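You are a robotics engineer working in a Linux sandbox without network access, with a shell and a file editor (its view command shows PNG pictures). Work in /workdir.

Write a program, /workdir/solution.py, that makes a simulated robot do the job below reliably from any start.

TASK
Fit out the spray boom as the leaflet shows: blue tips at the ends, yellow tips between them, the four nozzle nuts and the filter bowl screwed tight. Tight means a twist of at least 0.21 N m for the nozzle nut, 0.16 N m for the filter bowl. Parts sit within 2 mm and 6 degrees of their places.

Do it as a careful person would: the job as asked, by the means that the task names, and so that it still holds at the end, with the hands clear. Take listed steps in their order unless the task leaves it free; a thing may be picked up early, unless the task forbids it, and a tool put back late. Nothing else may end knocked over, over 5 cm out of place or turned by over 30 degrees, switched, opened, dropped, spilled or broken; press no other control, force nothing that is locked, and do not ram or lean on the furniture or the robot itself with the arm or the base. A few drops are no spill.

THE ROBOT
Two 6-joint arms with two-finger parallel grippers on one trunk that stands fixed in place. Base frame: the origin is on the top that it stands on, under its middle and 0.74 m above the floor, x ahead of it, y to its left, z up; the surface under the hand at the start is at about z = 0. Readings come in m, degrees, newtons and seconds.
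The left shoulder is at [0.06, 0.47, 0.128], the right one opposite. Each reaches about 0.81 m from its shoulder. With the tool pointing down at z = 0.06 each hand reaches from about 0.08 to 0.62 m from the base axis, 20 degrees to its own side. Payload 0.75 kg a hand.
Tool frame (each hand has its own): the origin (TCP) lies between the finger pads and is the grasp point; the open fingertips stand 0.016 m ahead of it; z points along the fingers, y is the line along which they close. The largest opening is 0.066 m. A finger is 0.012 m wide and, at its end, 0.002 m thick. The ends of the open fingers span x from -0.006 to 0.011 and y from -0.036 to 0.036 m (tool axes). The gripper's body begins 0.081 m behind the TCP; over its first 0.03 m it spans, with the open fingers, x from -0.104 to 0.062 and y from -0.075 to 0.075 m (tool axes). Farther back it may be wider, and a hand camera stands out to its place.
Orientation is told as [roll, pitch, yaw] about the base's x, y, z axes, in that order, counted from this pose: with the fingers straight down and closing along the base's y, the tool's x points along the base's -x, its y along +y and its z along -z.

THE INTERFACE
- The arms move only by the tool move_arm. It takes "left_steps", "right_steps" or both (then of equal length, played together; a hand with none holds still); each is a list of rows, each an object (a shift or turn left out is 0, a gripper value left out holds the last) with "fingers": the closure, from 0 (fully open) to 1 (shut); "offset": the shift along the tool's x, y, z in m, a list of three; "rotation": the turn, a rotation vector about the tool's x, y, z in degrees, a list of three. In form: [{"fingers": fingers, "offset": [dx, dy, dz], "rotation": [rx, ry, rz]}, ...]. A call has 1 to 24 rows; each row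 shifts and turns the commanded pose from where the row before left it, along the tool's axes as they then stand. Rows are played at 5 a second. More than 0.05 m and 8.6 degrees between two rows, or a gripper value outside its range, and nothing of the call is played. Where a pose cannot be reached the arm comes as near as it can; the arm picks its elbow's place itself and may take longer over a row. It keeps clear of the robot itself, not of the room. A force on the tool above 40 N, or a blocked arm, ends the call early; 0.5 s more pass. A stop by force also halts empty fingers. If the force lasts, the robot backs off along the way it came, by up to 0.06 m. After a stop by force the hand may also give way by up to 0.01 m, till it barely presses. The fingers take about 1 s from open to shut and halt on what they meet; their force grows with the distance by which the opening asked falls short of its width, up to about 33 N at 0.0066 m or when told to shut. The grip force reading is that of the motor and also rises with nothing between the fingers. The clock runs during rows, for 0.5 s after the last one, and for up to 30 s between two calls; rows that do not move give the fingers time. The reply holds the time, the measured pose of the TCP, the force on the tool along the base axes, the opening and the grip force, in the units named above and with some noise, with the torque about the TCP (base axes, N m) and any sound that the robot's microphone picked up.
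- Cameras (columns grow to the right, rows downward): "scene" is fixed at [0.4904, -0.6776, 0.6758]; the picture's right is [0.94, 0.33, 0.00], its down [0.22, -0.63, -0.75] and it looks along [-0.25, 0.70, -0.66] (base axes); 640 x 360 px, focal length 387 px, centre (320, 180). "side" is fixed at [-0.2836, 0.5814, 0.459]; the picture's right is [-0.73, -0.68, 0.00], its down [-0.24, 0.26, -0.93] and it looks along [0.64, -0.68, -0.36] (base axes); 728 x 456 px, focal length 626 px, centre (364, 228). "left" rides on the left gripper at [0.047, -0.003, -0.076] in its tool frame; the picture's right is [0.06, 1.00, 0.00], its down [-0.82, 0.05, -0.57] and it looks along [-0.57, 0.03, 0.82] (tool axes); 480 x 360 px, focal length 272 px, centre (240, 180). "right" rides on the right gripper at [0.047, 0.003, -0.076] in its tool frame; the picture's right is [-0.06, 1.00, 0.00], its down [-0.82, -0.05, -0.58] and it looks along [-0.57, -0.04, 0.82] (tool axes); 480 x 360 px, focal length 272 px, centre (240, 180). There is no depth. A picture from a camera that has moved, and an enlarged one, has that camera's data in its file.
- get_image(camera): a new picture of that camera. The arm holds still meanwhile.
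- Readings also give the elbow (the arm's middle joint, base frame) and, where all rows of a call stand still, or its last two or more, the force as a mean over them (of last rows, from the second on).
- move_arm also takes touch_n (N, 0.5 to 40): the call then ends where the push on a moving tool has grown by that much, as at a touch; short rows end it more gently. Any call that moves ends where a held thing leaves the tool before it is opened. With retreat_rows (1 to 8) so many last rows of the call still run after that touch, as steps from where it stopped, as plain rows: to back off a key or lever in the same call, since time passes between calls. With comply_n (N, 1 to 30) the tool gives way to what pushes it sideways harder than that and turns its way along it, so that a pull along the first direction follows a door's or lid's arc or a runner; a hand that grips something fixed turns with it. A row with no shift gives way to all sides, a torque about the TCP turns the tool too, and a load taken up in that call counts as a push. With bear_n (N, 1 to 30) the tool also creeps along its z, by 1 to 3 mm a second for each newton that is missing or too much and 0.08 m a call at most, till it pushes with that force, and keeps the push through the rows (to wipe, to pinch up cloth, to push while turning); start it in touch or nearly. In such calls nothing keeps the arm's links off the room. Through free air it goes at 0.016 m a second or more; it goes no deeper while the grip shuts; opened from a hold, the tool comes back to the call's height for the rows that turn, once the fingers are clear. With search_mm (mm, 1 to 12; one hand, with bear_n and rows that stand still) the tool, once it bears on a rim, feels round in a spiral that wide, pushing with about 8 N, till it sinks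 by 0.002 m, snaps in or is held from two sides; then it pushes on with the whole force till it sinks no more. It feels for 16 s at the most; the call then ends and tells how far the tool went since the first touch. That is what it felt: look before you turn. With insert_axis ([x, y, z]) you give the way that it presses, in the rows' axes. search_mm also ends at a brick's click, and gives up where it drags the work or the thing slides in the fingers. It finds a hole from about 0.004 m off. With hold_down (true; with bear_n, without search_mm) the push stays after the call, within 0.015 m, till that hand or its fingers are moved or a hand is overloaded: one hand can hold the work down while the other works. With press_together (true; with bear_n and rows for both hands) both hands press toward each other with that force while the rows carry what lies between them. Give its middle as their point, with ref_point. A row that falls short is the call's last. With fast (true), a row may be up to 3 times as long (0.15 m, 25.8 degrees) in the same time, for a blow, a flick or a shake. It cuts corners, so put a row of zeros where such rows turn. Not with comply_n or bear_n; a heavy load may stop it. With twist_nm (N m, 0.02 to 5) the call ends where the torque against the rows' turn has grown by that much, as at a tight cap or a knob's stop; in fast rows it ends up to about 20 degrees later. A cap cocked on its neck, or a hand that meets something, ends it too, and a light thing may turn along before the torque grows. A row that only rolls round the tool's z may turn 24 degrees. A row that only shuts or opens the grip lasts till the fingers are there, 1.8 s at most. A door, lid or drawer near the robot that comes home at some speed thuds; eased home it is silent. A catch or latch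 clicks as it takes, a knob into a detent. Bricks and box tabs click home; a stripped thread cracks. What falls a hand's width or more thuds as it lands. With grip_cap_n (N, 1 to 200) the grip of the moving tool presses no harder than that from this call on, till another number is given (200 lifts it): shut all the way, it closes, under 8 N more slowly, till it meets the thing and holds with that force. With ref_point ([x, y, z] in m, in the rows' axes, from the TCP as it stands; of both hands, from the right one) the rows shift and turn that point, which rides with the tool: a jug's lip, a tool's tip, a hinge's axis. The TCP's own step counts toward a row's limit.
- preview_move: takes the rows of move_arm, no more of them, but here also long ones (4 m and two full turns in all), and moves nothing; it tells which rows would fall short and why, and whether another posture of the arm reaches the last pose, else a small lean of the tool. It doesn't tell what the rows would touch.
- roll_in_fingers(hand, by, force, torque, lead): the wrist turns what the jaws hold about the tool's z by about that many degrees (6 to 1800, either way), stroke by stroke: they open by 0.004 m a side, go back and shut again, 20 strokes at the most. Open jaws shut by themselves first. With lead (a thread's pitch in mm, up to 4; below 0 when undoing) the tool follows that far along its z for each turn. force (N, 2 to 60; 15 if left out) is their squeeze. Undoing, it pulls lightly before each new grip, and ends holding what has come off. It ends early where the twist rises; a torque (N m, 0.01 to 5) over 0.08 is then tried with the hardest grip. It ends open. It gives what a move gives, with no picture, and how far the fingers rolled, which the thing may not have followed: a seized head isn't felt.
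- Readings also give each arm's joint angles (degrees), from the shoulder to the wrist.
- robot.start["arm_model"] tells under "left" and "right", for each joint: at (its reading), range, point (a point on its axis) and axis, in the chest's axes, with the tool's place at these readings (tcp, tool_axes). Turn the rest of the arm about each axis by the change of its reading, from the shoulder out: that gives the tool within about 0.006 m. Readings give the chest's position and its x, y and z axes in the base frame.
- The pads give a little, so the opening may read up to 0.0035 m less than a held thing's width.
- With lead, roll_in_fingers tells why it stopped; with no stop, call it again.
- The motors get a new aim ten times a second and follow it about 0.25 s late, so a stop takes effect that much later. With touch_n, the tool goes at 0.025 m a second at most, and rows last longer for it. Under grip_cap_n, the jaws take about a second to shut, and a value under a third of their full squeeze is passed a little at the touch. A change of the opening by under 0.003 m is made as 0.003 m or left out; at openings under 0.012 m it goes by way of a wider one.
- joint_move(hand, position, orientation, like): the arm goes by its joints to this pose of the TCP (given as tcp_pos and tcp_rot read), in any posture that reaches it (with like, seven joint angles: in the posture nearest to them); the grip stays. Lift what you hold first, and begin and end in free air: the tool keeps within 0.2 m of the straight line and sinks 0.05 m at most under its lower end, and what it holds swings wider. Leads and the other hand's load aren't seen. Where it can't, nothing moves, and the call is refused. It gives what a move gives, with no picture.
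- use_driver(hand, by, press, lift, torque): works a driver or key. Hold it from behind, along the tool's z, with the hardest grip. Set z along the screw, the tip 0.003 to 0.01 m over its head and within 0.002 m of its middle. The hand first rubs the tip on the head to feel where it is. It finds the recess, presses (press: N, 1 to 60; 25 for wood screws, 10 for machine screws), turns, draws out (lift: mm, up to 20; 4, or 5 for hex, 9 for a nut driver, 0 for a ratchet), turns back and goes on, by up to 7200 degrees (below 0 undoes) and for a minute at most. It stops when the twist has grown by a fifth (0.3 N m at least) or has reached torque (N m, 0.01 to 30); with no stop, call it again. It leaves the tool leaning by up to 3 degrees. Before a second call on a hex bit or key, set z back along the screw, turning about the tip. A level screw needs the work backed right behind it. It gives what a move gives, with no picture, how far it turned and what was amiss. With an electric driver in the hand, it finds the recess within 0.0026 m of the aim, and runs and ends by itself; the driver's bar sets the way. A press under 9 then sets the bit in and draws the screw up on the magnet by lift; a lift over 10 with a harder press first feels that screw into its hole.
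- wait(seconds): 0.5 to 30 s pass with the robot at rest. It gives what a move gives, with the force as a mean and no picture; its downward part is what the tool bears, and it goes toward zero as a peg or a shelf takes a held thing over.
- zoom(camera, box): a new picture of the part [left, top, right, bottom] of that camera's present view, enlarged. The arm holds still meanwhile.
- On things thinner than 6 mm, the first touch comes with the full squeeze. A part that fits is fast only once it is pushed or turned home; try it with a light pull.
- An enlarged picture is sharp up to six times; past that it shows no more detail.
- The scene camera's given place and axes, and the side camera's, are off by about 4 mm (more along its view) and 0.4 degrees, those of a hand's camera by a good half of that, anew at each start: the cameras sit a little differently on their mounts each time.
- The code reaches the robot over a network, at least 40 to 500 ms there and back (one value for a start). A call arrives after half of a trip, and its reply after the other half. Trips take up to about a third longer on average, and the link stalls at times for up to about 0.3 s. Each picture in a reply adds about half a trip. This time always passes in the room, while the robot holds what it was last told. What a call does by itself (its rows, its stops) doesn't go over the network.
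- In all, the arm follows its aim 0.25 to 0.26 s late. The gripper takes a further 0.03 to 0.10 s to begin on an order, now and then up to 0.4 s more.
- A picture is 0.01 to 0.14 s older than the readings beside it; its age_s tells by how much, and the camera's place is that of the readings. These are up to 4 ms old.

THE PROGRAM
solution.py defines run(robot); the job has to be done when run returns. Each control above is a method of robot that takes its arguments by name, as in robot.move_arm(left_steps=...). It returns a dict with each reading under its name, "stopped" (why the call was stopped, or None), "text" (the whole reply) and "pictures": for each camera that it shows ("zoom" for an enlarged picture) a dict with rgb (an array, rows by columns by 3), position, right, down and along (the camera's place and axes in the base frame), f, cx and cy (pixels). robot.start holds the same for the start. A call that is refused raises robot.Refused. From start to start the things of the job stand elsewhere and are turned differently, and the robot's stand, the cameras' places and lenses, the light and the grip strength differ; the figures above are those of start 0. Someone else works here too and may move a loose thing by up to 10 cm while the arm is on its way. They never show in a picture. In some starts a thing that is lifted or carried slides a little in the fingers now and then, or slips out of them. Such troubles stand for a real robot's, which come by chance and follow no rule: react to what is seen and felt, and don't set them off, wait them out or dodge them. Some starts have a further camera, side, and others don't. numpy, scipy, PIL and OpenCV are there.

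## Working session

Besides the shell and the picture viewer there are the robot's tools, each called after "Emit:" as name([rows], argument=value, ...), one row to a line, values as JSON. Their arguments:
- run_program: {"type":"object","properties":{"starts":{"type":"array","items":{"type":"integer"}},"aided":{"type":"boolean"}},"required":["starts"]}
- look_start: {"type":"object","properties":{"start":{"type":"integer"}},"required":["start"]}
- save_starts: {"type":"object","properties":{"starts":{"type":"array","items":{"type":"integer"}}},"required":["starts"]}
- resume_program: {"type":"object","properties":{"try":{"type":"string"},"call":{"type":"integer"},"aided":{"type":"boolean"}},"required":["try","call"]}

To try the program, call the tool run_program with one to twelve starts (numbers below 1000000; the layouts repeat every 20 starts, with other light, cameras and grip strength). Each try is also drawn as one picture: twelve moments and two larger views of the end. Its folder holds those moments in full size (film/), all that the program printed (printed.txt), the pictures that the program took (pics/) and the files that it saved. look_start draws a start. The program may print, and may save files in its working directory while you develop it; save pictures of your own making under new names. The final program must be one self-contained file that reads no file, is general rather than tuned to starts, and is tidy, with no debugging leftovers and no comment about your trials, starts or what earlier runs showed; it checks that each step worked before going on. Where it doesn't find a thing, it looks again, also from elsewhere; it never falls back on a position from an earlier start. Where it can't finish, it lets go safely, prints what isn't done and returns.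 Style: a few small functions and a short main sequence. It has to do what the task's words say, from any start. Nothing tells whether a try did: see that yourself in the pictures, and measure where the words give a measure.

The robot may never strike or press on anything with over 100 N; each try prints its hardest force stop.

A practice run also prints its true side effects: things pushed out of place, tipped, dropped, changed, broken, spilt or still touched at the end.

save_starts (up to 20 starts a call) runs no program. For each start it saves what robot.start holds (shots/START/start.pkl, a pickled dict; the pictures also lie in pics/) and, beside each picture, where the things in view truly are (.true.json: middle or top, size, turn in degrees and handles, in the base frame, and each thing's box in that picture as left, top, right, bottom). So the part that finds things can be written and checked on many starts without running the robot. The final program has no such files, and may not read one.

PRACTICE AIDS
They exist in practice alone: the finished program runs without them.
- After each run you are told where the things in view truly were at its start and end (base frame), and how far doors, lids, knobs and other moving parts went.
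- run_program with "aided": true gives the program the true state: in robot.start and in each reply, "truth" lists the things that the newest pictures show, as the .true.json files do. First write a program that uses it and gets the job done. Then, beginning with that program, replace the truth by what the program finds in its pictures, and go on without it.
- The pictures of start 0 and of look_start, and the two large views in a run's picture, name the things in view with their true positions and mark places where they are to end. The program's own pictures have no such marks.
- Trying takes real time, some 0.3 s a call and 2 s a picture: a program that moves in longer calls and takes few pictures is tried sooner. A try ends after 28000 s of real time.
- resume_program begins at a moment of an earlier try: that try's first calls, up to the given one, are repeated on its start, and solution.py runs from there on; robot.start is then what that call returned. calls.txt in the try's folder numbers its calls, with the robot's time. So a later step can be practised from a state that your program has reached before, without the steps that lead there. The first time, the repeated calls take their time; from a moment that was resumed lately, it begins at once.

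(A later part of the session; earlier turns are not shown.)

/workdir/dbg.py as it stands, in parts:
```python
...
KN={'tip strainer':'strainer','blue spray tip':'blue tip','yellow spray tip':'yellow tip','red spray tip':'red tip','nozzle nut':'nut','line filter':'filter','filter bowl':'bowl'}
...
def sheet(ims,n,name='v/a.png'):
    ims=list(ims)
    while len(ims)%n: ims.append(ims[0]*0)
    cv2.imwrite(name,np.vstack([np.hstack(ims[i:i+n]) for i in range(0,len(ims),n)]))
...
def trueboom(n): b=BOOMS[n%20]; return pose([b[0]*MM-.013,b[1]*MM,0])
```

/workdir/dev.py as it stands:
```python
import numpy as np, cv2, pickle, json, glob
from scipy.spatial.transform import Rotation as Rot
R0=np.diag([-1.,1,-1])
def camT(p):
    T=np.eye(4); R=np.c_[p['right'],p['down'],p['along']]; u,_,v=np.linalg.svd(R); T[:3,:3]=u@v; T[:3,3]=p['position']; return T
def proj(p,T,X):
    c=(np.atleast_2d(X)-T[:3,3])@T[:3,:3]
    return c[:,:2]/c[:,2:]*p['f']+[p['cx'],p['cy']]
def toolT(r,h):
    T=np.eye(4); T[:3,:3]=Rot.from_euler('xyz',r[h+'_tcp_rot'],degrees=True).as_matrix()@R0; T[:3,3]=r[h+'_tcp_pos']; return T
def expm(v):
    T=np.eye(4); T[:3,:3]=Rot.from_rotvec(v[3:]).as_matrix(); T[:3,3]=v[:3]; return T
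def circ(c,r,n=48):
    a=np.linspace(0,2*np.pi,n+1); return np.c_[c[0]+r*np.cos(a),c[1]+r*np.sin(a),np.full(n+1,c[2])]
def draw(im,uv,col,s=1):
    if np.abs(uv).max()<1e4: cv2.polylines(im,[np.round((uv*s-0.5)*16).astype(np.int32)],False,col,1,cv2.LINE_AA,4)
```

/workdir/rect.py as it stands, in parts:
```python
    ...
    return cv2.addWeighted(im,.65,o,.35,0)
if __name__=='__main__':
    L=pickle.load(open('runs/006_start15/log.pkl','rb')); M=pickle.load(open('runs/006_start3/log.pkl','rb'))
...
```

View /workdir/v/a.png

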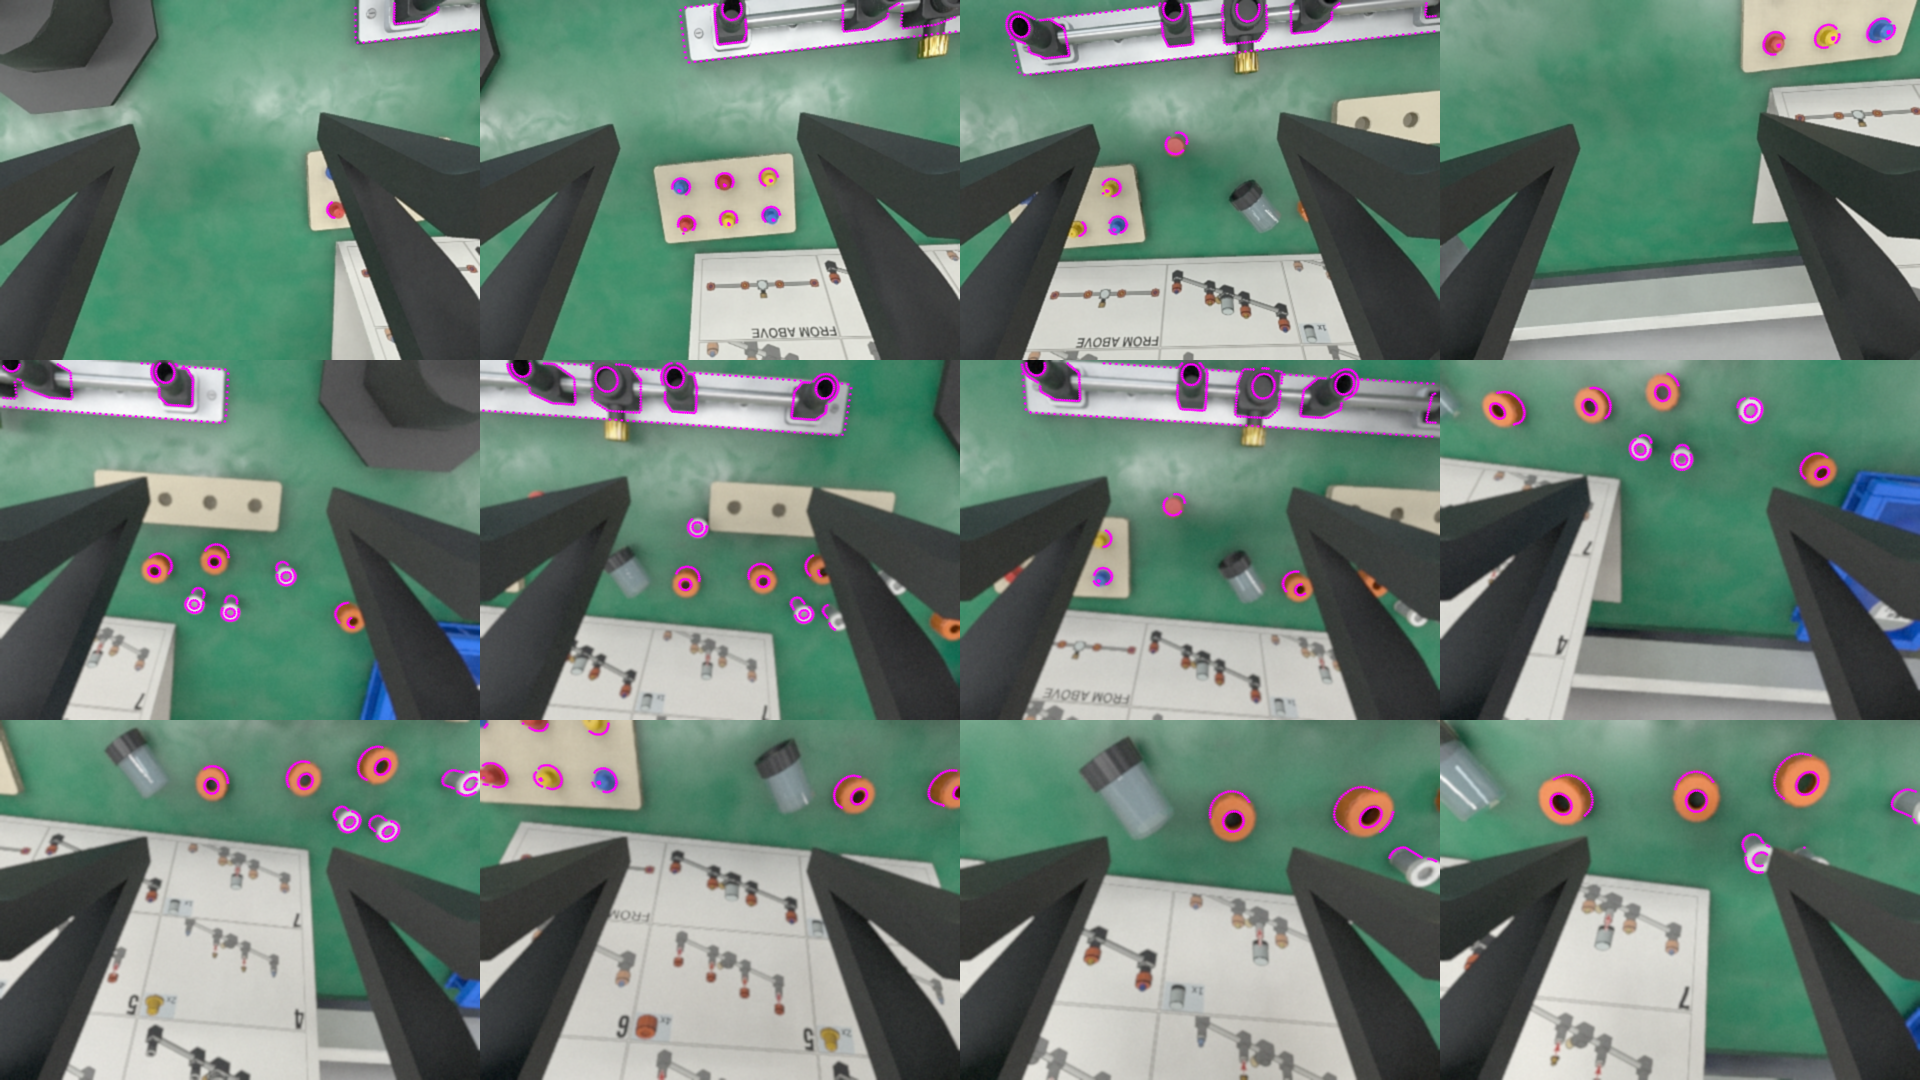

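```bash
cd /workdir && ls && ls src && cat src/a_geometry.py src/b_shapes.py
```

```text
bias.pkl
cams0.pkl
dbg.py
dev.py
f1.py
f2.py
f3.py
f4.py
fitdev.py
kin.py
pics
rect.py
runs
shots
solution.py
src
start0
tile.py
v
a_geometry.py
b_shapes.py
c_fit.py
"""Fit out the spray boom: strainers, tips, nuts, line filter and bowl, in the leaflet's order.

The arms' readings are too coarse for these fits, so all fine work is steered by the hand
cameras: outlines of the boom, the parts and the fingertips are fitted to the pictures' edges.
Lengths are in metres, except in the tables of shapes, which are in millimetres.
"""
from collections import namedtuple
from dataclasses import dataclass

import cv2
import numpy as np
from scipy.ndimage import map_coordinates
from scipy.spatial.transform import Rotation

MM = 0.001
DEG = np.pi / 180
UP = np.array([0.0, 0.0, 1.0])
POINTING_DOWN = np.diag([-1.0, 1.0, -1.0])


class Trouble(Exception):
    """A step did not work out."""


# ---------------------------------------------------------------- geometry

def pose(position=(0, 0, 0), axes=np.eye(3)):
    frame = np.eye(4)
    frame[:3, :3], frame[:3, 3] = axes, position
    return frame


def turn(vector):
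    return Rotation.from_rotvec(vector).as_matrix()


def turn_vector(axes):
    return Rotation.from_matrix(axes).as_rotvec()


def carry(frame, points):
    return np.asarray(points) @ frame[:3, :3].T + frame[:3, 3]


def nudged(frame, change, pivot=None):
    """The frame shifted by change[:3] and turned by change[3:] about the pivot."""
    pivot = frame[:3, 3] if pivot is None else pivot
    spin = turn(change[3:])
    return pose(pivot + change[:3] - spin @ pivot, spin) @ frame


def gap(frame, goal):
    """The shift and the turn that take the frame to the goal."""
    return np.r_[goal[:3, 3] - frame[:3, 3], turn_vector(goal[:3, :3] @ frame[:3, :3].T)]


def raised(frame, height):
    return pose(height * UP) @ frame


def unit(vector):
    return vector / np.maximum(np.linalg.norm(vector, axis=-1, keepdims=True), 1e-12)


def swing(start, end):
    """The least turn that takes one direction to another."""
    axis = np.cross(start, end)
    return turn(unit(axis) * np.arctan2(np.linalg.norm(axis), start @ end))


def angle_between(a, b):
    return np.arccos(np.clip(unit(a) @ unit(b), -1, 1))


# ---------------------------------------------------------------- shapes

# A convex piece of a thing, with the tone that is stronger inside its outline than outside.
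# A mark is a flat patch that shows only from the side that its normal points to.
Piece = namedtuple("Piece", "tone points normal", defaults=[None])


def lathe(*profile, y=0):
    a = np.arange(36) * 10 * DEG
    return MM * np.vstack([np.c_[r * np.cos(a), y + r * np.sin(a), z + 0 * a] for r, z in profile])


def block(half_x, half_y, heights, corner, y=0):
    a = (np.arange(20) + 0.5) * 18 * DEG
    rim = np.c_[np.cos(a), np.sin(a)]
    rim = np.sign(rim) * (np.array([half_x, half_y]) - corner) + corner * rim + [0, y]
    return MM * np.vstack([np.c_[rim, z + 0 * a] for z in heights])


def placed(shape, frame):
    return [Piece(p.tone, carry(frame, p.points), None if p.normal is None else frame[:3, :3] @ p.normal)
            for p in shape]


def tip_shape(tone):
    return [Piece(tone, lathe((4.2, 0), (4.7, 0.5), (4.7, 4))),
            Piece(tone, lathe((9.5, 4), (9.5, 6.5))),
            Piece(tone, lathe((6, 6.5), (6, 17.4), (4.3, 19))),
            Piece("hole", lathe((0.9, 19)), UP)]


SHAPES = {
    "strainer": [Piece("white", lathe((6.5, 0), (7, 0.5), (7, 26))),
                 Piece("white", lathe((9.5, 26), (9.5, 30))),
                 Piece("hole", lathe((5, 29)), UP)],
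    "blue tip": tip_shape("blue"),
    "yellow tip": tip_shape("yellow"),
    "red tip": tip_shape("red"),
    "nut": [Piece("red", lathe((14.2, 0), (14.2, 17))),
            Piece("red", lathe((13.75, 17), (13.75, 19.3), (13, 20))),
            Piece("hole", lathe((6.5, 20)), UP),
            Piece("hole", lathe((10.8, 0)), -UP)],
    "filter": [Piece("red", lathe((8.5, 0), (9, 0.5), (9, 4.5))),
               Piece("grey", lathe((9, 4.5), (9, 36))),
               Piece("red", lathe((9, 36), (9, 41), (8, 42)))],
    "bowl": [Piece("dark", lathe((17.6, 0), (17.6, 12))),
             Piece("grey", lathe((15.5, 12), (15.5, 48), (14.5, 49)))],
}

# The boom's frame lies on the table under the filter neck, with y along the pipe
# and x toward the brass inlet.
STEMS = (-180, -60, 60, 180)
INLET = np.array([35, 0, 27]) * MM
PLATE = [Piece("white", np.vstack([block(24, half, [10], 4) for half in range(225, 0, -20)]))]
BOOM = ([Piece("dark", block(12.65, 12.65, [10.4 if abs(y) < 100 else 18, 39.8], 2.5, y)) for y in STEMS]
        + [Piece("dark", block(16, 17.5, [10.4, 39.8], 3))]
        + [Piece("dark", lathe((13.5, 40), (13.5, 51), (12.5, 52))), Piece("hole", lathe((9.3, 50.8)), UP)]
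        + [Piece("dark", lathe((10.5, 40), (10.5, 67), (9.5, 68), y=y)) for y in STEMS]
        + [Piece("hole", lathe((7.3, 66.9), y=y), UP) for y in STEMS])

# Corners of one finger in the tool's frame, with y counted from its pad.
FINGERTIP = MM * np.array([[8.64, 0.03, 16.44], [-1.13, -0.1, 16.06], [8.64, 1.64, 16.44], [-1.13, 1.64, 16.06],
                           [14.68, 14.97, -14], [-12.12, 3.05, -14]])
FINGER_ROOT = MM * np.array([[20, 3, -35], [20, 26, -35], [-20, 26, -35], [-20, 3, -35], [25, 70, -50], [-25, 5, -50]])


def finger_pair(corners, opening):
    return [(corners + [0, opening / 2, 0]) * [1, side, 1] for side in (-1, 1)]
```

```bash
cd /workdir && cat src/c_fit.py && cat dbg.py && cat kin.py && cat f4.py
```

```text
# ---------------------------------------------------------------- fitting outlines to pictures

TONES = {
    "red": lambda r, g, b: (r - g) / 70,
    "grey": lambda r, g, b: ((r + b) / 2 - g) / 35,
    "blue": lambda r, g, b: (b - (r + g) / 2) / 90,
    "yellow": lambda r, g, b: ((r + g) / 2 - b) / 90,
    "white": lambda r, g, b: r / 90,
    "dark": lambda r, g, b: -np.minimum(np.maximum(g, b), 120) / 60,
    "hole": lambda r, g, b: -1.5 * np.log((r + g + b) / 3 + 12),
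}


class View:
    """A picture, its camera's pose, and the part of it that the fingers hide."""

    def __init__(self, picture, camera):
        self.rgb = cv2.GaussianBlur(picture["rgb"].astype(np.float32), (0, 0), 0.7)
        self.camera = camera
        self.focal, self.centre = picture["f"], np.array([picture["cx"], picture["cy"]])
        self.hidden = np.zeros(self.rgb.shape[:2], np.uint8)
        self.tones = {}

    def tone(self, name):
        if name not in self.tones:
            self.tones[name] = TONES[name](*self.rgb.transpose(2, 0, 1))
        return self.tones[name]

    def depth(self, points):
        return (points - self.camera[:3, 3]) @ self.camera[:3, 2]

    def project(self, points):
        local = (points - self.camera[:3, 3]) @ self.camera[:3, :3]
        return local[..., :2] / np.maximum(local[..., 2:], 0.005) * self.focal + self.centre

    def on_level(self, pixels, height):
        """Where the rays through these pixels meet a level plane."""
        flat = (np.asarray(pixels, float) - self.centre) / self.focal
        rays = flat @ self.camera[:3, :2].T + self.camera[:3, 2]
        return self.camera[:3, 3] + rays * (height - self.camera[2, 3]) / np.minimum(rays[..., 2:], -0.05)

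    def cover(self, points, margin=0):
        """Mask of the convex hull of the points."""
        mask = np.zeros_like(self.hidden)
        hull = cv2.convexHull(np.round(8 * (self.project(points) - 0.5)).astype(np.int32))
        cv2.fillConvexPoly(mask, hull, 1, shift=3)
        if margin:
            cv2.polylines(mask, [hull], True, 1, 2 * margin, shift=3)
        return mask

    def shows(self, pixels, border=3):
        height, width = self.hidden.shape
        inside = (pixels >= border).all(-1) & (pixels < [width - border, height - border]).all(-1)
        columns, rows = np.where(inside[..., None], pixels, 0).astype(int).T
        return inside & (self.hidden[rows, columns] == 0).T

    def sample(self, image, pixels):
        return map_coordinates(image, [pixels[..., 1] - 0.5, pixels[..., 0] - 0.5], order=1, mode="nearest")


def outline(view, shape):
    """Visible points on the outlines of a shape's pieces, their outward normals and their tones."""
    hulls = []
    for piece in shape:
        points = piece.points[view.depth(piece.points) > 0.02]
        facing = piece.normal is None or unit(view.camera[:3, 3] - piece.points[0]) @ piece.normal > 0.4
        if len(points) > 2 and facing:
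            pixels = view.project(points)
            order = cv2.convexHull(pixels.astype(np.float32), returnPoints=False)[:, 0]
            sides = np.roll(pixels[order], -1, 0) - pixels[order]
            hulls.append((piece, points[order], pixels[order], sides, unit(sides[:, ::-1] * [1, -1])))
    found = [(np.zeros((0, 3)), np.zeros((0, 2)), np.zeros(0, "U6"))]
    for n, (piece, corners, _, sides, normals) in enumerate(hulls):
        ends = np.r_[0, np.cumsum(np.linalg.norm(sides, axis=1))]
        at = np.interp(np.arange(0, ends[-1], np.clip(ends[-1] / 60, 2, 6)), ends, np.arange(len(ends)))
        side, share = np.minimum(at.astype(int), len(corners) - 1), at[:, None] % 1
        points = corners[side] * (1 - share) + np.roll(corners, -1, 0)[side] * share
        pixels = view.project(points)
        keep = view.shows(pixels)
        for m, (other, _, other_pixels, _, other_normals) in enumerate(hulls):
            merges = other.tone == piece.tone and piece.normal is None
            if m != n and other.normal is None and (merges or m > n) and keep.any():
                keep &= (pixels @ other_normals.T - (other_pixels * other_normals).sum(1)).max(1) > 1.5
        found.append((points[keep], normals[side[keep]], np.full(keep.sum(), piece.tone, "U6")))
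    return [np.concatenate(column) for column in zip(*found)]


def edge_offsets(view, pixels, normals, tones, reach):
    """How far along each normal its tone falls off, in pixels (nan where it doesn't)."""
    steps = np.arange(-reach - 1, reach + 1.01, 0.5)
    profiles = np.zeros((len(pixels), len(steps)))
    for name in set(tones):
        mine = tones == name
        profiles[mine] = view.sample(view.tone(name), pixels[mine, None] + steps[:, None] * normals[mine, None])
    fall, steps = profiles[:, :-4] - profiles[:, 4:], steps[2:-2]
    before, peak, after = fall[:, :-2], fall[:, 1:-1], fall[:, 2:]
    merit = np.where((peak >= before) & (peak > after) & (peak > 0.1), np.sqrt(np.abs(peak)), 0)
    best = np.arange(len(pixels)), np.argmax(merit * np.exp(-0.5 * (steps[1:-1] / reach) ** 2), axis=1)
    bend = np.minimum(before[best] - 2 * peak[best] + after[best], -1e-6)
    return np.where(merit[best] > 0, steps[1:-1][best[1]] + 0.25 * (before[best] - after[best]) / bend, np.nan)


Fit = namedtuple("Fit", "frame score count")


def fit_edges(views, edges, frame, spread, reach, pivot=None):
    """Move a frame till its edges lie on the pictures' edges.

    edges(view, frame) lists them; spread says how far each shift and turn about the pivot is
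    likely to go; reach is how far the first search for edges goes. The score is the share of
    edge points that found their match.
    """
    pivot = frame[:3, 3] if pivot is None else pivot
    spread, change, matched = np.asarray(spread, float), np.zeros(6), [np.zeros(0)]
    for step in range(9):
        now, normal, target, matched = nudged(frame, change, pivot), np.eye(6), -change / (spread + 1e-12), []
        for view in views:
            points, normals, tones = edges(view, now)
            if len(points) < 6:
                matched.append(np.zeros(1))
                continue
            pixels = view.project(points)
            per_metre = view.focal / np.median(view.depth(points))
            close = max(1.0, 0.3 * MM * per_metre)
            search = max(2 * close, reach * per_metre * 0.62 ** step)
            offsets = edge_offsets(view, pixels, normals, tones, search)
            matched.append(np.abs(offsets) < close)
            weights = np.nan_to_num(1 / (1 + (3 * offsets / search) ** 2)) / (0.7 * search) ** 2
            arms = points - pivot - change[:3]
            motions = [np.broadcast_to(e, arms.shape) for e in np.eye(3)] + [np.cross(e, arms) for e in np.eye(3)]
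            slopes = np.array([((view.project(points + 1e-5 * m) - pixels) * normals).sum(1) for m in motions])
            slopes *= 1e5 * spread[:, None]
            normal += slopes * weights @ slopes.T
            target += slopes * weights @ np.nan_to_num(offsets)
        change = change + spread * np.linalg.solve(normal, target)
    matched = np.concatenate(matched)
    return Fit(nudged(frame, change, pivot), matched.mean(), int(matched.sum()))


def fit_shape(views, shape, frame, spread, reach, pivot=None):
    return fit_edges(views, lambda view, now: outline(view, placed(shape, now)), frame, spread, reach, pivot)


def finger_edges(view, tool, opening):
    """Points, normals and tones of the fingertips' outlines."""
    points, normals = [], []
    for side, corners in zip((-1, 1), finger_pair(FINGERTIP, opening)):
        corners = carry(tool, corners)
        for a, b, count in ((4, 2, 20), (2, 0, 3), (0, 1, 16), (1, 5, 20)):
            points.append(np.linspace(corners[a], corners[b], count + 4)[2:-2])
            along = unit(view.project(corners[b]) - view.project(corners[a]))
            normals.append(np.tile(side * along[::-1] * [-1, 1], (count, 1)))
    points, normals = np.vstack(points), np.vstack(normals)
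    keep = view.shows(view.project(points))
    return points[keep], normals[keep], np.full(keep.sum(), "dark")


import glob,pickle,json,sys,time
exec(''.join(open(f).read() for f in sorted(glob.glob('/workdir/src/[a-y]_*.py'))))
np.set_printoptions(linewidth=200,suppress=True,precision=2)
from dev import camT,toolT
KN={'tip strainer':'strainer','blue spray tip':'blue tip','yellow spray tip':'yellow tip','red spray tip':'red tip','nozzle nut':'nut','line filter':'filter','filter bowl':'bowl'}
def overlay(view,shapes,s=1.,gamma=.7,txt=None):
    im=cv2.resize(np.clip(view.rgb[:,:,::-1],0,255),None,fx=s,fy=s,interpolation=cv2.INTER_CUBIC); im=(255*(np.clip(im,0,255)/255.)**gamma).astype(np.uint8).copy()
    for sh in shapes:
        P=outline(view,sh)[0]
        for u in view.project(P): cv2.circle(im,tuple(np.round((u*s-.5)*16).astype(int)),11,(255,0,255),-1,cv2.LINE_AA,4)
    if txt: cv2.putText(im,txt,(4,14),0,.45,(0,255,255),1)
    return im
def sheet(ims,n,name='v/a.png'):
    ims=list(ims)
    while len(ims)%n: ims.append(ims[0]*0)
    cv2.imwrite(name,np.vstack([np.hstack(ims[i:i+n]) for i in range(0,len(ims),n)]))
BOOMS={0:(220,-50),1:(220,-50),2:(120,-50),3:(170,-50),4:(220,-50),5:(220,-50),6:(170,0),7:(170,-100),8:(170,-50),9:(170,0),10:(220,-50),11:(270,-100),12:(170,-100),13:(120,0),14:(120,50),15:(270,-100),16:(170,50),17:(170,-100),18:(120,-50),19:(170,0)}
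def trueboom(n): b=BOOMS[n%20]; return pose([b[0]*MM-.013,b[1]*MM,0])
import numpy as np
from scipy.spatial.transform import Rotation as Rot
R0=np.diag([-1.,1,-1])
JI=[0,1,3,4,5,6]
class Kin:
    def __init__(s,start,h):
        m=start['arm_model'][h]; s.q0=np.radians(m['at'])[JI]; s.P=np.array(m['point'])[JI]+start['chest position']; s.A=np.array(m['axis'])[JI]; s.A/=np.linalg.norm(s.A,axis=1)[:,None]
        s.T=np.eye(4); s.T[:3,:3]=Rot.from_matrix(np.array(m['tool_axes']).T).as_matrix(); s.T[:3,3]=np.array(m['tcp'])+start['chest position']
    def fk(s,q):
        T=np.eye(4); ax=[];pt=[]
        for a,p,d in zip(s.A,s.P,q-s.q0):
            ax.append(T[:3,:3]@a); pt.append(T[:3,:3]@p+T[:3,3])
            D=np.eye(4); D[:3,:3]=Rot.from_rotvec(a*d).as_matrix(); D[:3,3]=p-D[:3,:3]@p; T=T@D
        T=T@s.T; ax=np.array(ax); return T,np.vstack([np.cross(ax,T[:3,3]-np.array(pt)).T,ax.T])
    def ik(s,T,q):
        for i in range(30):
            F,J=s.fk(q); e=np.r_[T[:3,3]-F[:3,3],Rot.from_matrix(T[:3,:3]@F[:3,:3].T).as_rotvec()]
            q=q+np.linalg.solve(J.T@J+1e-6*np.eye(6),J.T@e)
        return q
def toolT(r,h):
    T=np.eye(4); T[:3,:3]=Rot.from_euler('xyz',r[h+'_tcp_rot'],degrees=True).as_matrix()@R0; T[:3,3]=r[h+'_tcp_pos']; return T
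from dbg import *
out=[]
for n in(1,14,7,15):
    s,L=pickle.load(open(f'runs/010_start{n}/log.pkl','rb'))
    TT={}
    for e in L:
        for t in e['truth']: TT[(t['name'],tuple(t['centre']))]=t
    shape=placed(PLATE+BOOM,trueboom(n))
    for t in TT.values():
        if t['name'] in KN and t['tilt']<10 and t['name']!='filter bowl': shape+=placed(SHAPES[KN[t['name']]],pose(t['centre'][:2]+[t['foot_top_z'][0]]))
    ims=[]
    for h in('right','left'):
        M0=np.linalg.inv(toolT(s,h))@camT(s['pictures'][h])
        F=[e for e in L if e['hand']==h and e['tag']=='fingz'][1]
        f=fit_edges([View(F['pic'],M0)],lambda v,T:finger_edges(v,T,F['read'][h+'_width']),np.eye(4),[.003]*3+[0]*3,.008)
        M=np.linalg.inv(f.frame)@M0; print(n,h,'mount',(M-M0)[:3,3]*1000,f.score)
        bias=None
        for e in L:
            if e['hand']!=h or e['tag']!='survey': continue
            Tr=camT(e['pic'])@np.linalg.inv(M0)
            def mk(b):
                T=nudged(Tr,b); v=View(e['pic'],T@M)
                for c in finger_pair(np.vstack([FINGERTIP,FINGER_ROOT]),.066): v.hidden|=v.cover(carry(T,c),4)
                return T,v
            best=None
            for b in([bias] if bias is not None else [np.r_[0,0,0,np.array([a,c,d])*DEG] for a in(-3,0,3) for c in(-3,0,3) for d in (-3,3)]):
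                T,v=mk(b); f=fit_shape([v],shape,np.eye(4),[.01]*3+[.05]*3,.012,T[:3,3])
                if best is None or f.count>best[0].count: best=(f,T,v)
            f,T,v=best; Tt=np.linalg.inv(f.frame)@T; b=gap(Tr,Tt)
            if bias is None: bias=b
            print('  ',Tr[:3,3]*1000,e['read'][h+'_tcp_rot'],'pos',b[:3]*1000,'rot',b[3:]/DEG,round(f.score,2),f.count)
            out.append((n,h,e['read'],Tr,b,f.score,f.count))
            ims.append(overlay(v,[placed(shape,f.frame)]))
    if n==14: sheet(ims[:4]+ims[13:21],4)
pickle.dump(out,open('bias.pkl','wb'))
```

```bash
cd /workdir && cat solution.py && cat dev.py && ls runs && python3 -c "
import pickle,json
s=pickle.load(open('shots/0/start.pkl','rb'))
for k,v in s.items():
    if k not in('pictures','text'): print(k,v)
print(json.dumps(json.load(open([f for f in __import__('glob').glob('shots/0/pics/*scene*.true.json')][0]))[:30]))
"
```

```text
import numpy as np, cv2, time, pickle
LOG=[]
def run(robot):
    def jm(h,p,o):
        try: return robot.joint_move(hand=h,position=list(map(float,p)),orientation=list(map(float,o)))
        except robot.Refused as e:
            print('refused',h,p,o,e); return None
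    def pic(h,r,box=None,tag=''):
        q=robot.zoom(camera=h,box=box) if box else robot.get_image(camera=h)
        p=list(q['pictures'].values())[0]
        LOG.append(dict(tag=tag,hand=h,read={k:v for k,v in r.items() if k not in('pictures','text')},pic=p,truth=q.get('truth')))
    for h,s in(('left',1),('right',-1)): jm(h,[0.25,s*0.42,0.22],[0,0,0])
    for h,s in(('right',-1),('left',1)):
        r=jm(h,[0.15,s*0.3,0.2],[0,0,0])
        for f in(0,.35,.7,.85,0):
            r=robot.move_arm(**{h+'_steps':[{'fingers':f}]*3}); print(f,r[h+'_width'])
            pic(h,r,tag='fing')
            if f in (0,.7): pic(h,r,[130,60,350,225] if f==0 else [180,90,300,180],tag='fingz')
        for p,o in [([.2,s*.3,.22],[0,20,0]),([.2,s*.15,.22],[0,20,0]),([.2,0,.22],[0,20,0]),([.3,s*.3,.22],[0,0,0]),([.3,s*.15,.22],[0,0,0]),([.3,0,.2],[0,0,0]),([.3,s*.1,.13],[0,0,0]),([.3,s*.2,.13],[0,0,0]),([.3,s*.28,.13],[0,0,0]),([.3,s*.1,.13],[0,0,-s*70]),([.3,s*.1,.13],[0,0,s*70]),([.2,s*.1,.14],[0,0,0]),([.2,0,.14],[0,0,0])]:
            r=jm(h,p,o)
            if r: pic(h,r,tag='survey')
        jm(h,[0.25,s*0.42,0.22],[0,0,0])
    pickle.dump((robot.start,LOG),open('log.pkl','wb'))
import numpy as np, cv2, pickle, json, glob
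from scipy.spatial.transform import Rotation as Rot
R0=np.diag([-1.,1,-1])
def camT(p):
    T=np.eye(4); R=np.c_[p['right'],p['down'],p['along']]; u,_,v=np.linalg.svd(R); T[:3,:3]=u@v; T[:3,3]=p['position']; return T
def proj(p,T,X):
    c=(np.atleast_2d(X)-T[:3,3])@T[:3,:3]
    return c[:,:2]/c[:,2:]*p['f']+[p['cx'],p['cy']]
def toolT(r,h):
    T=np.eye(4); T[:3,:3]=Rot.from_euler('xyz',r[h+'_tcp_rot'],degrees=True).as_matrix()@R0; T[:3,3]=r[h+'_tcp_pos']; return T
def expm(v):
    T=np.eye(4); T[:3,:3]=Rot.from_rotvec(v[3:]).as_matrix(); T[:3,3]=v[:3]; return T
def circ(c,r,n=48):
    a=np.linspace(0,2*np.pi,n+1); return np.c_[c[0]+r*np.cos(a),c[1]+r*np.sin(a),np.full(n+1,c[2])]
def draw(im,uv,col,s=1):
    if np.abs(uv).max()<1e4: cv2.polylines(im,[np.round((uv*s-0.5)*16).astype(np.int32)],False,col,1,cv2.LINE_AA,4)
002_start9
003_start3
004_start0
005_start0
006_start15
006_start3
007_start0
008_start0
008_start21
008_start42
009_start0
010_start1
010_start14
010_start15
010_start7
stopped None
clock 0.0
left_tcp_pos [0.3135, 0.1615, 0.2632]
left_tcp_rot [0.6, 0.5, -0.2]
left_wrist_force [-0.4, -0.2, 0.1]
left_torque [0.08, -0.01, -0.01]
left_width 0.0661
left_gripper_force 0.1
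left_joint angles [50.6, 9.0, 0.0, 71.8, 0.1, 100.0, 50.3]
left_elbow [0.1269, 0.388, 0.4151]
right_tcp_pos [0.3382, -0.1004, 0.2323]
right_tcp_rot [-0.7, 0.6, 0.2]
right_wrist_force [-0.3, 1.3, -0.8]
right_torque [0.01, -0.01, -0.03]
right_width 0.0661
right_gripper_force 0.1
right_joint angles [53.0, 22.5, 0.0, 57.9, 0.0, 100.5, 52.8]
right_elbow [0.162, -0.3339, 0.382]
chest position [-0.0001, -0.0001, 0.1281]
chest axes [[1.0, -0.0004, 0.0], [0.0004, 1.0, 0.0], [0.0, 0.0, 1.0]]
arm_model {'left': {'at': [50.57, 9.04, 0.0, 71.79, 0.08, 100.0, 50.33], 'range': [[-175.0, 175.0], [-104.0, 70.0], [0.0, 0.0], [2.0, 178.0], [-175.0, 175.0], [-105.0, 126.0], [-175.0, 175.0]], 'point': [[0.06, 0.47, -0.048], [0.06, 0.47, 0.0], [0.06, 0.47, 0.0], [0.1273, 0.3882, 0.287], [0.2527, 0.2357, 0.3188], [0.3154, 0.1594, 0.3347], [0.3143, 0.1605, 0.23]], 'axis': [[0.0, 0.0, -1.0], [0.7724, 0.6351, 0.0], [0.0, 0.0, 0.0], [0.7724, 0.6351, 0.0], [-0.627, 0.7625, -0.1593], [0.7725, 0.635, -0.0013], [0.0103, -0.0105, 0.9999]], 'slides': [False, False, False, False, False, False, False], 'tcp': [0.3134, 0.1615, 0.135], 'tool_axes': [[-0.9999, 0.0035, 0.0095], [0.0036, 0.9999, 0.0104], [-0.0095, 0.0105, -0.9999]]}, 'right': {'at': [53.01, 22.55, 0.0, 57.91, 0.03, 100.5, 52.77], 'range': [[-175.0, 175.0], [-104.0, 70.0], [0.0, 0.0], [2.0, 178.0], [-175.0, 175.0], [-105.0, 126.0], [-175.0, 175.0]], 'point': [[0.06, -0.47, -0.048], [0.06, -0.47, 0.0], [0.06, -0.47, 0.0], [0.1623, -0.3342, 0.2543], [0.281, -0.1766, 0.2874], [0.3403, -0.0979, 0.304], [0.3392, -0.0992, 0.1993]], 'axis': [[0.0, 0.0, 1.0], [-0.7988, 0.6016, 0.0], [0.0, 0.0, 0.0], [-0.7988, 0.6016, 0.0], [0.5933, 0.7877, 0.1658], [-0.7988, 0.6015, 0.0005], [-0.0104, -0.0131, -0.9999]], 'slides': [False, False, False, False, False, False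, False], 'tcp': [0.3383, -0.1005, 0.1043], 'tool_axes': [[-0.9999, -0.0035, 0.0097], [-0.0036, 0.9999, -0.013], [-0.0096, -0.0131, -0.9999]]}}Traceback (most recent call last):
  File "<string>", line 6, in <module>
    print(json.dumps(json.load(open([f for f in __import__('glob').glob('shots/0/pics/*scene*.true.json')][0]))[:30]))
                     ~~~~~~~~~~~~~~~~~~~~~~~~~~~~~~~~~~~~~~~~~~~~~~~~~~~~~~~~~~~~~~~~~~~~~~~~~~~~~~~~~~~~~~~~~~^^^^^
KeyError: slice(None, 30, None)
```

View /workdir/start0/pics/000_scene.png

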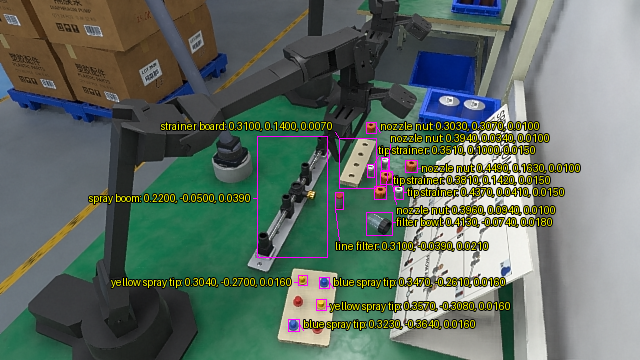

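```bash
cd /workdir && python3 -c "
import json,glob
d=json.load(open(glob.glob('shots/0/pics/*scene*.true.json')[0]))
print(d.keys())
for k,v in d.items():
    if isinstance(v,list):
        for t in v[:30]: print(t)
    else: print(k,v)
"; ls shots/0/pics; python3 -c "import matplotlib; print(matplotlib.__version__)"
```

```text
dict_keys(['time_s', 'things'])
time_s 0.0
{'name': 'tip strainer', 'centre': [0.521, 0.175, 0.015], 'size': [0.019, 0.019, 0.03], 'yaw': 32.0, 'tilt': 0, 'foot_top_z': [0.0, 0.03]}
{'name': 'blue spray tip', 'centre': [0.323, -0.364, 0.016], 'size': [0.019, 0.019, 0.019], 'yaw': -79.0, 'tilt': 0, 'foot_top_z': [0.006, 0.025], 'box': [288, 319, 299, 331]}
{'name': 'tip strainer', 'centre': [0.351, 0.1, 0.015], 'size': [0.019, 0.019, 0.03], 'yaw': -24.0, 'tilt': 0, 'foot_top_z': [0.0, 0.03], 'box': [367, 164, 374, 177]}
{'name': 'yellow spray tip', 'centre': [0.304, -0.27, 0.016], 'size': [0.019, 0.019, 0.019], 'yaw': -78.0, 'tilt': 0, 'foot_top_z': [0.006, 0.025], 'box': [298, 275, 307, 285]}
{'name': 'tip strainer', 'centre': [0.437, 0.041, 0.015], 'size': [0.019, 0.019, 0.03], 'yaw': 9.0, 'tilt': 0, 'foot_top_z': [0.0, 0.03], 'box': [394, 186, 403, 199]}
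{'name': 'yellow spray tip', 'centre': [0.357, -0.308, 0.016], 'size': [0.019, 0.019, 0.019], 'yaw': -76.0, 'tilt': 0, 'foot_top_z': [0.006, 0.025], 'box': [316, 299, 326, 310]}
{'name': 'tip strainer', 'centre': [0.381, 0.142, 0.015], 'size': [0.019, 0.019, 0.03], 'yaw': 130.0, 'tilt': 0, 'foot_top_z': [0.0, 0.03], 'box': [381, 157, 389, 170]}
{'name': 'blue spray tip', 'centre': [0.347, -0.261, 0.016], 'size': [0.019, 0.019, 0.019], 'yaw': -81.0, 'tilt': 0, 'foot_top_z': [0.006, 0.025], 'box': [319, 277, 329, 288]}
{'name': 'line filter', 'centre': [0.31, -0.039, 0.021], 'size': [0.018, 0.018, 0.042], 'yaw': -129.0, 'tilt': 0, 'foot_top_z': [0.0, 0.042], 'box': [335, 192, 343, 209]}
{'name': 'nozzle nut', 'centre': [0.303, 0.307, 0.01], 'size': [0.029, 0.029, 0.02], 'yaw': -105.0, 'tilt': 0, 'foot_top_z': [0.0, 0.02], 'box': [366, 122, 376, 133]}
{'name': 'nozzle nut', 'centre': [0.449, 0.163, 0.01], 'size': [0.029, 0.029, 0.02], 'yaw': -73.0, 'tilt': 0, 'foot_top_z': [0.0, 0.02], 'box': [405, 160, 417, 172]}
{'name': 'nozzle nut', 'centre': [0.396, 0.094, 0.01], 'size': [0.029, 0.029, 0.02], 'yaw': -81.0, 'tilt': 0, 'foot_top_z': [0.0, 0.02], 'box': [380, 171, 392, 184]}
{'name': 'nozzle nut', 'centre': [0.394, 0.034, 0.01], 'size': [0.029, 0.029, 0.02], 'yaw': -85.0, 'tilt': 0, 'foot_top_z': [0.0, 0.02], 'box': [374, 186, 386, 199]}
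{'name': 'filter bowl', 'centre': [0.413, -0.074, 0.018], 'size': [0.036, 0.036, 0.049], 'yaw': 156.0, 'tilt': 92, 'foot_top_z': [-0.001, 0.036], 'box': [366, 212, 392, 235]}
{'name': 'spray boom', 'centre': [0.22, -0.05, 0.039], 'size': [0.386, 0.062, 0.058], 'yaw': -90.0, 'tilt': 0, 'foot_top_z': [0.01, 0.068], 'box': [257, 136, 327, 257]}
{'name': 'strainer board', 'centre': [0.31, 0.14, 0.007], 'size': [0.196, 0.052, 0.014], 'yaw': -90.0, 'tilt': 0, 'foot_top_z': [0.0, 0.014], 'box': [339, 138, 376, 188]}
000_left.json
000_left.png
000_left.true.json
000_right.json
000_right.png
000_right.true.json
000_scene.json
000_scene.png
000_scene.true.json
000_side.json
000_side.png
000_side.true.jsonTraceback (most recent call last):
  File "<string>", line 1, in <module>
    import matplotlib; print(matplotlib.__version__)
    ^^^^^^^^^^^^^^^^^
ModuleNotFoundError: No module named 'matplotlib'
```

```bash
cd /workdir && cat > lay.py <<'E'
from dbg import *
def things(n):
    T={}
    for f in glob.glob(f'/workdir/shots/{n}/pics/*.true.json'):
        for t in json.load(open(f))['things']: T[(t['name'],tuple(t['centre']))]=t
    return list(T.values())
if __name__=='__main__':
    ims=[]
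    COL={'strainer':(200,200,200),'blue tip':(255,100,0),'yellow tip':(0,220,255),'red tip':(0,0,160),'nut':(0,0,255),'filter':(255,0,255),'bowl':(255,255,0)}
    s=480
    for n in range(20):
        im=np.full((330,480,3),40,np.uint8)
        P=lambda x,y:(int(240-y*s),int(320-x*s))
        for sy in(.47,-.47): cv2.circle(im,P(.06,sy),int(.575*s),(0,90,0),1)
        b=trueboom(n)[:3,3]
        cv2.rectangle(im,P(b[0]-.024,b[1]-.222),P(b[0]+.024,b[1]+.222),(120,120,120),1)
        for y in STEMS+(0,): cv2.circle(im,P(b[0],b[1]+y*MM),5,(120,120,120),-1)
        cv2.line(im,P(b[0]+.283,-.3),P(b[0]+.283,.1),(90,90,90),1)
        cv2.circle(im,P(0,0),22,(90,90,90),1)
        cnt=0
        for t in things(n):
            c=t['centre']
            if t['name'] in KN:
                cnt+=1
                cv2.circle(im,P(*c[:2]),int(t['size'][0]/2*s),COL[KN[t['name']]],-1)
                if t['tilt']>10:
                    a=t['yaw']*DEG; cv2.line(im,P(*c[:2]),P(c[0]+.04*np.cos(a),c[1]+.04*np.sin(a)),(255,255,0),2)
            elif 'board' in t['name']:
                a=t['yaw']*DEG; R=np.array([[np.cos(a),-np.sin(a)],[np.sin(a),np.cos(a)]])
                q=np.array([[1,1],[1,-1],[-1,-1],[-1,1]])*np.array(t['size'][:2])/2@R.T+c[:2]
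                cv2.polylines(im,[np.array([P(*p) for p in q])],True,(100,160,200),1)
        cv2.putText(im,f'{n} ({cnt})',(4,14),0,.5,(0,255,255),1); im[0]=255; im[:,0]=255
        ims.append(im)
    sheet(ims,4)
E
python3 lay.py
```

```text
(no output)
```

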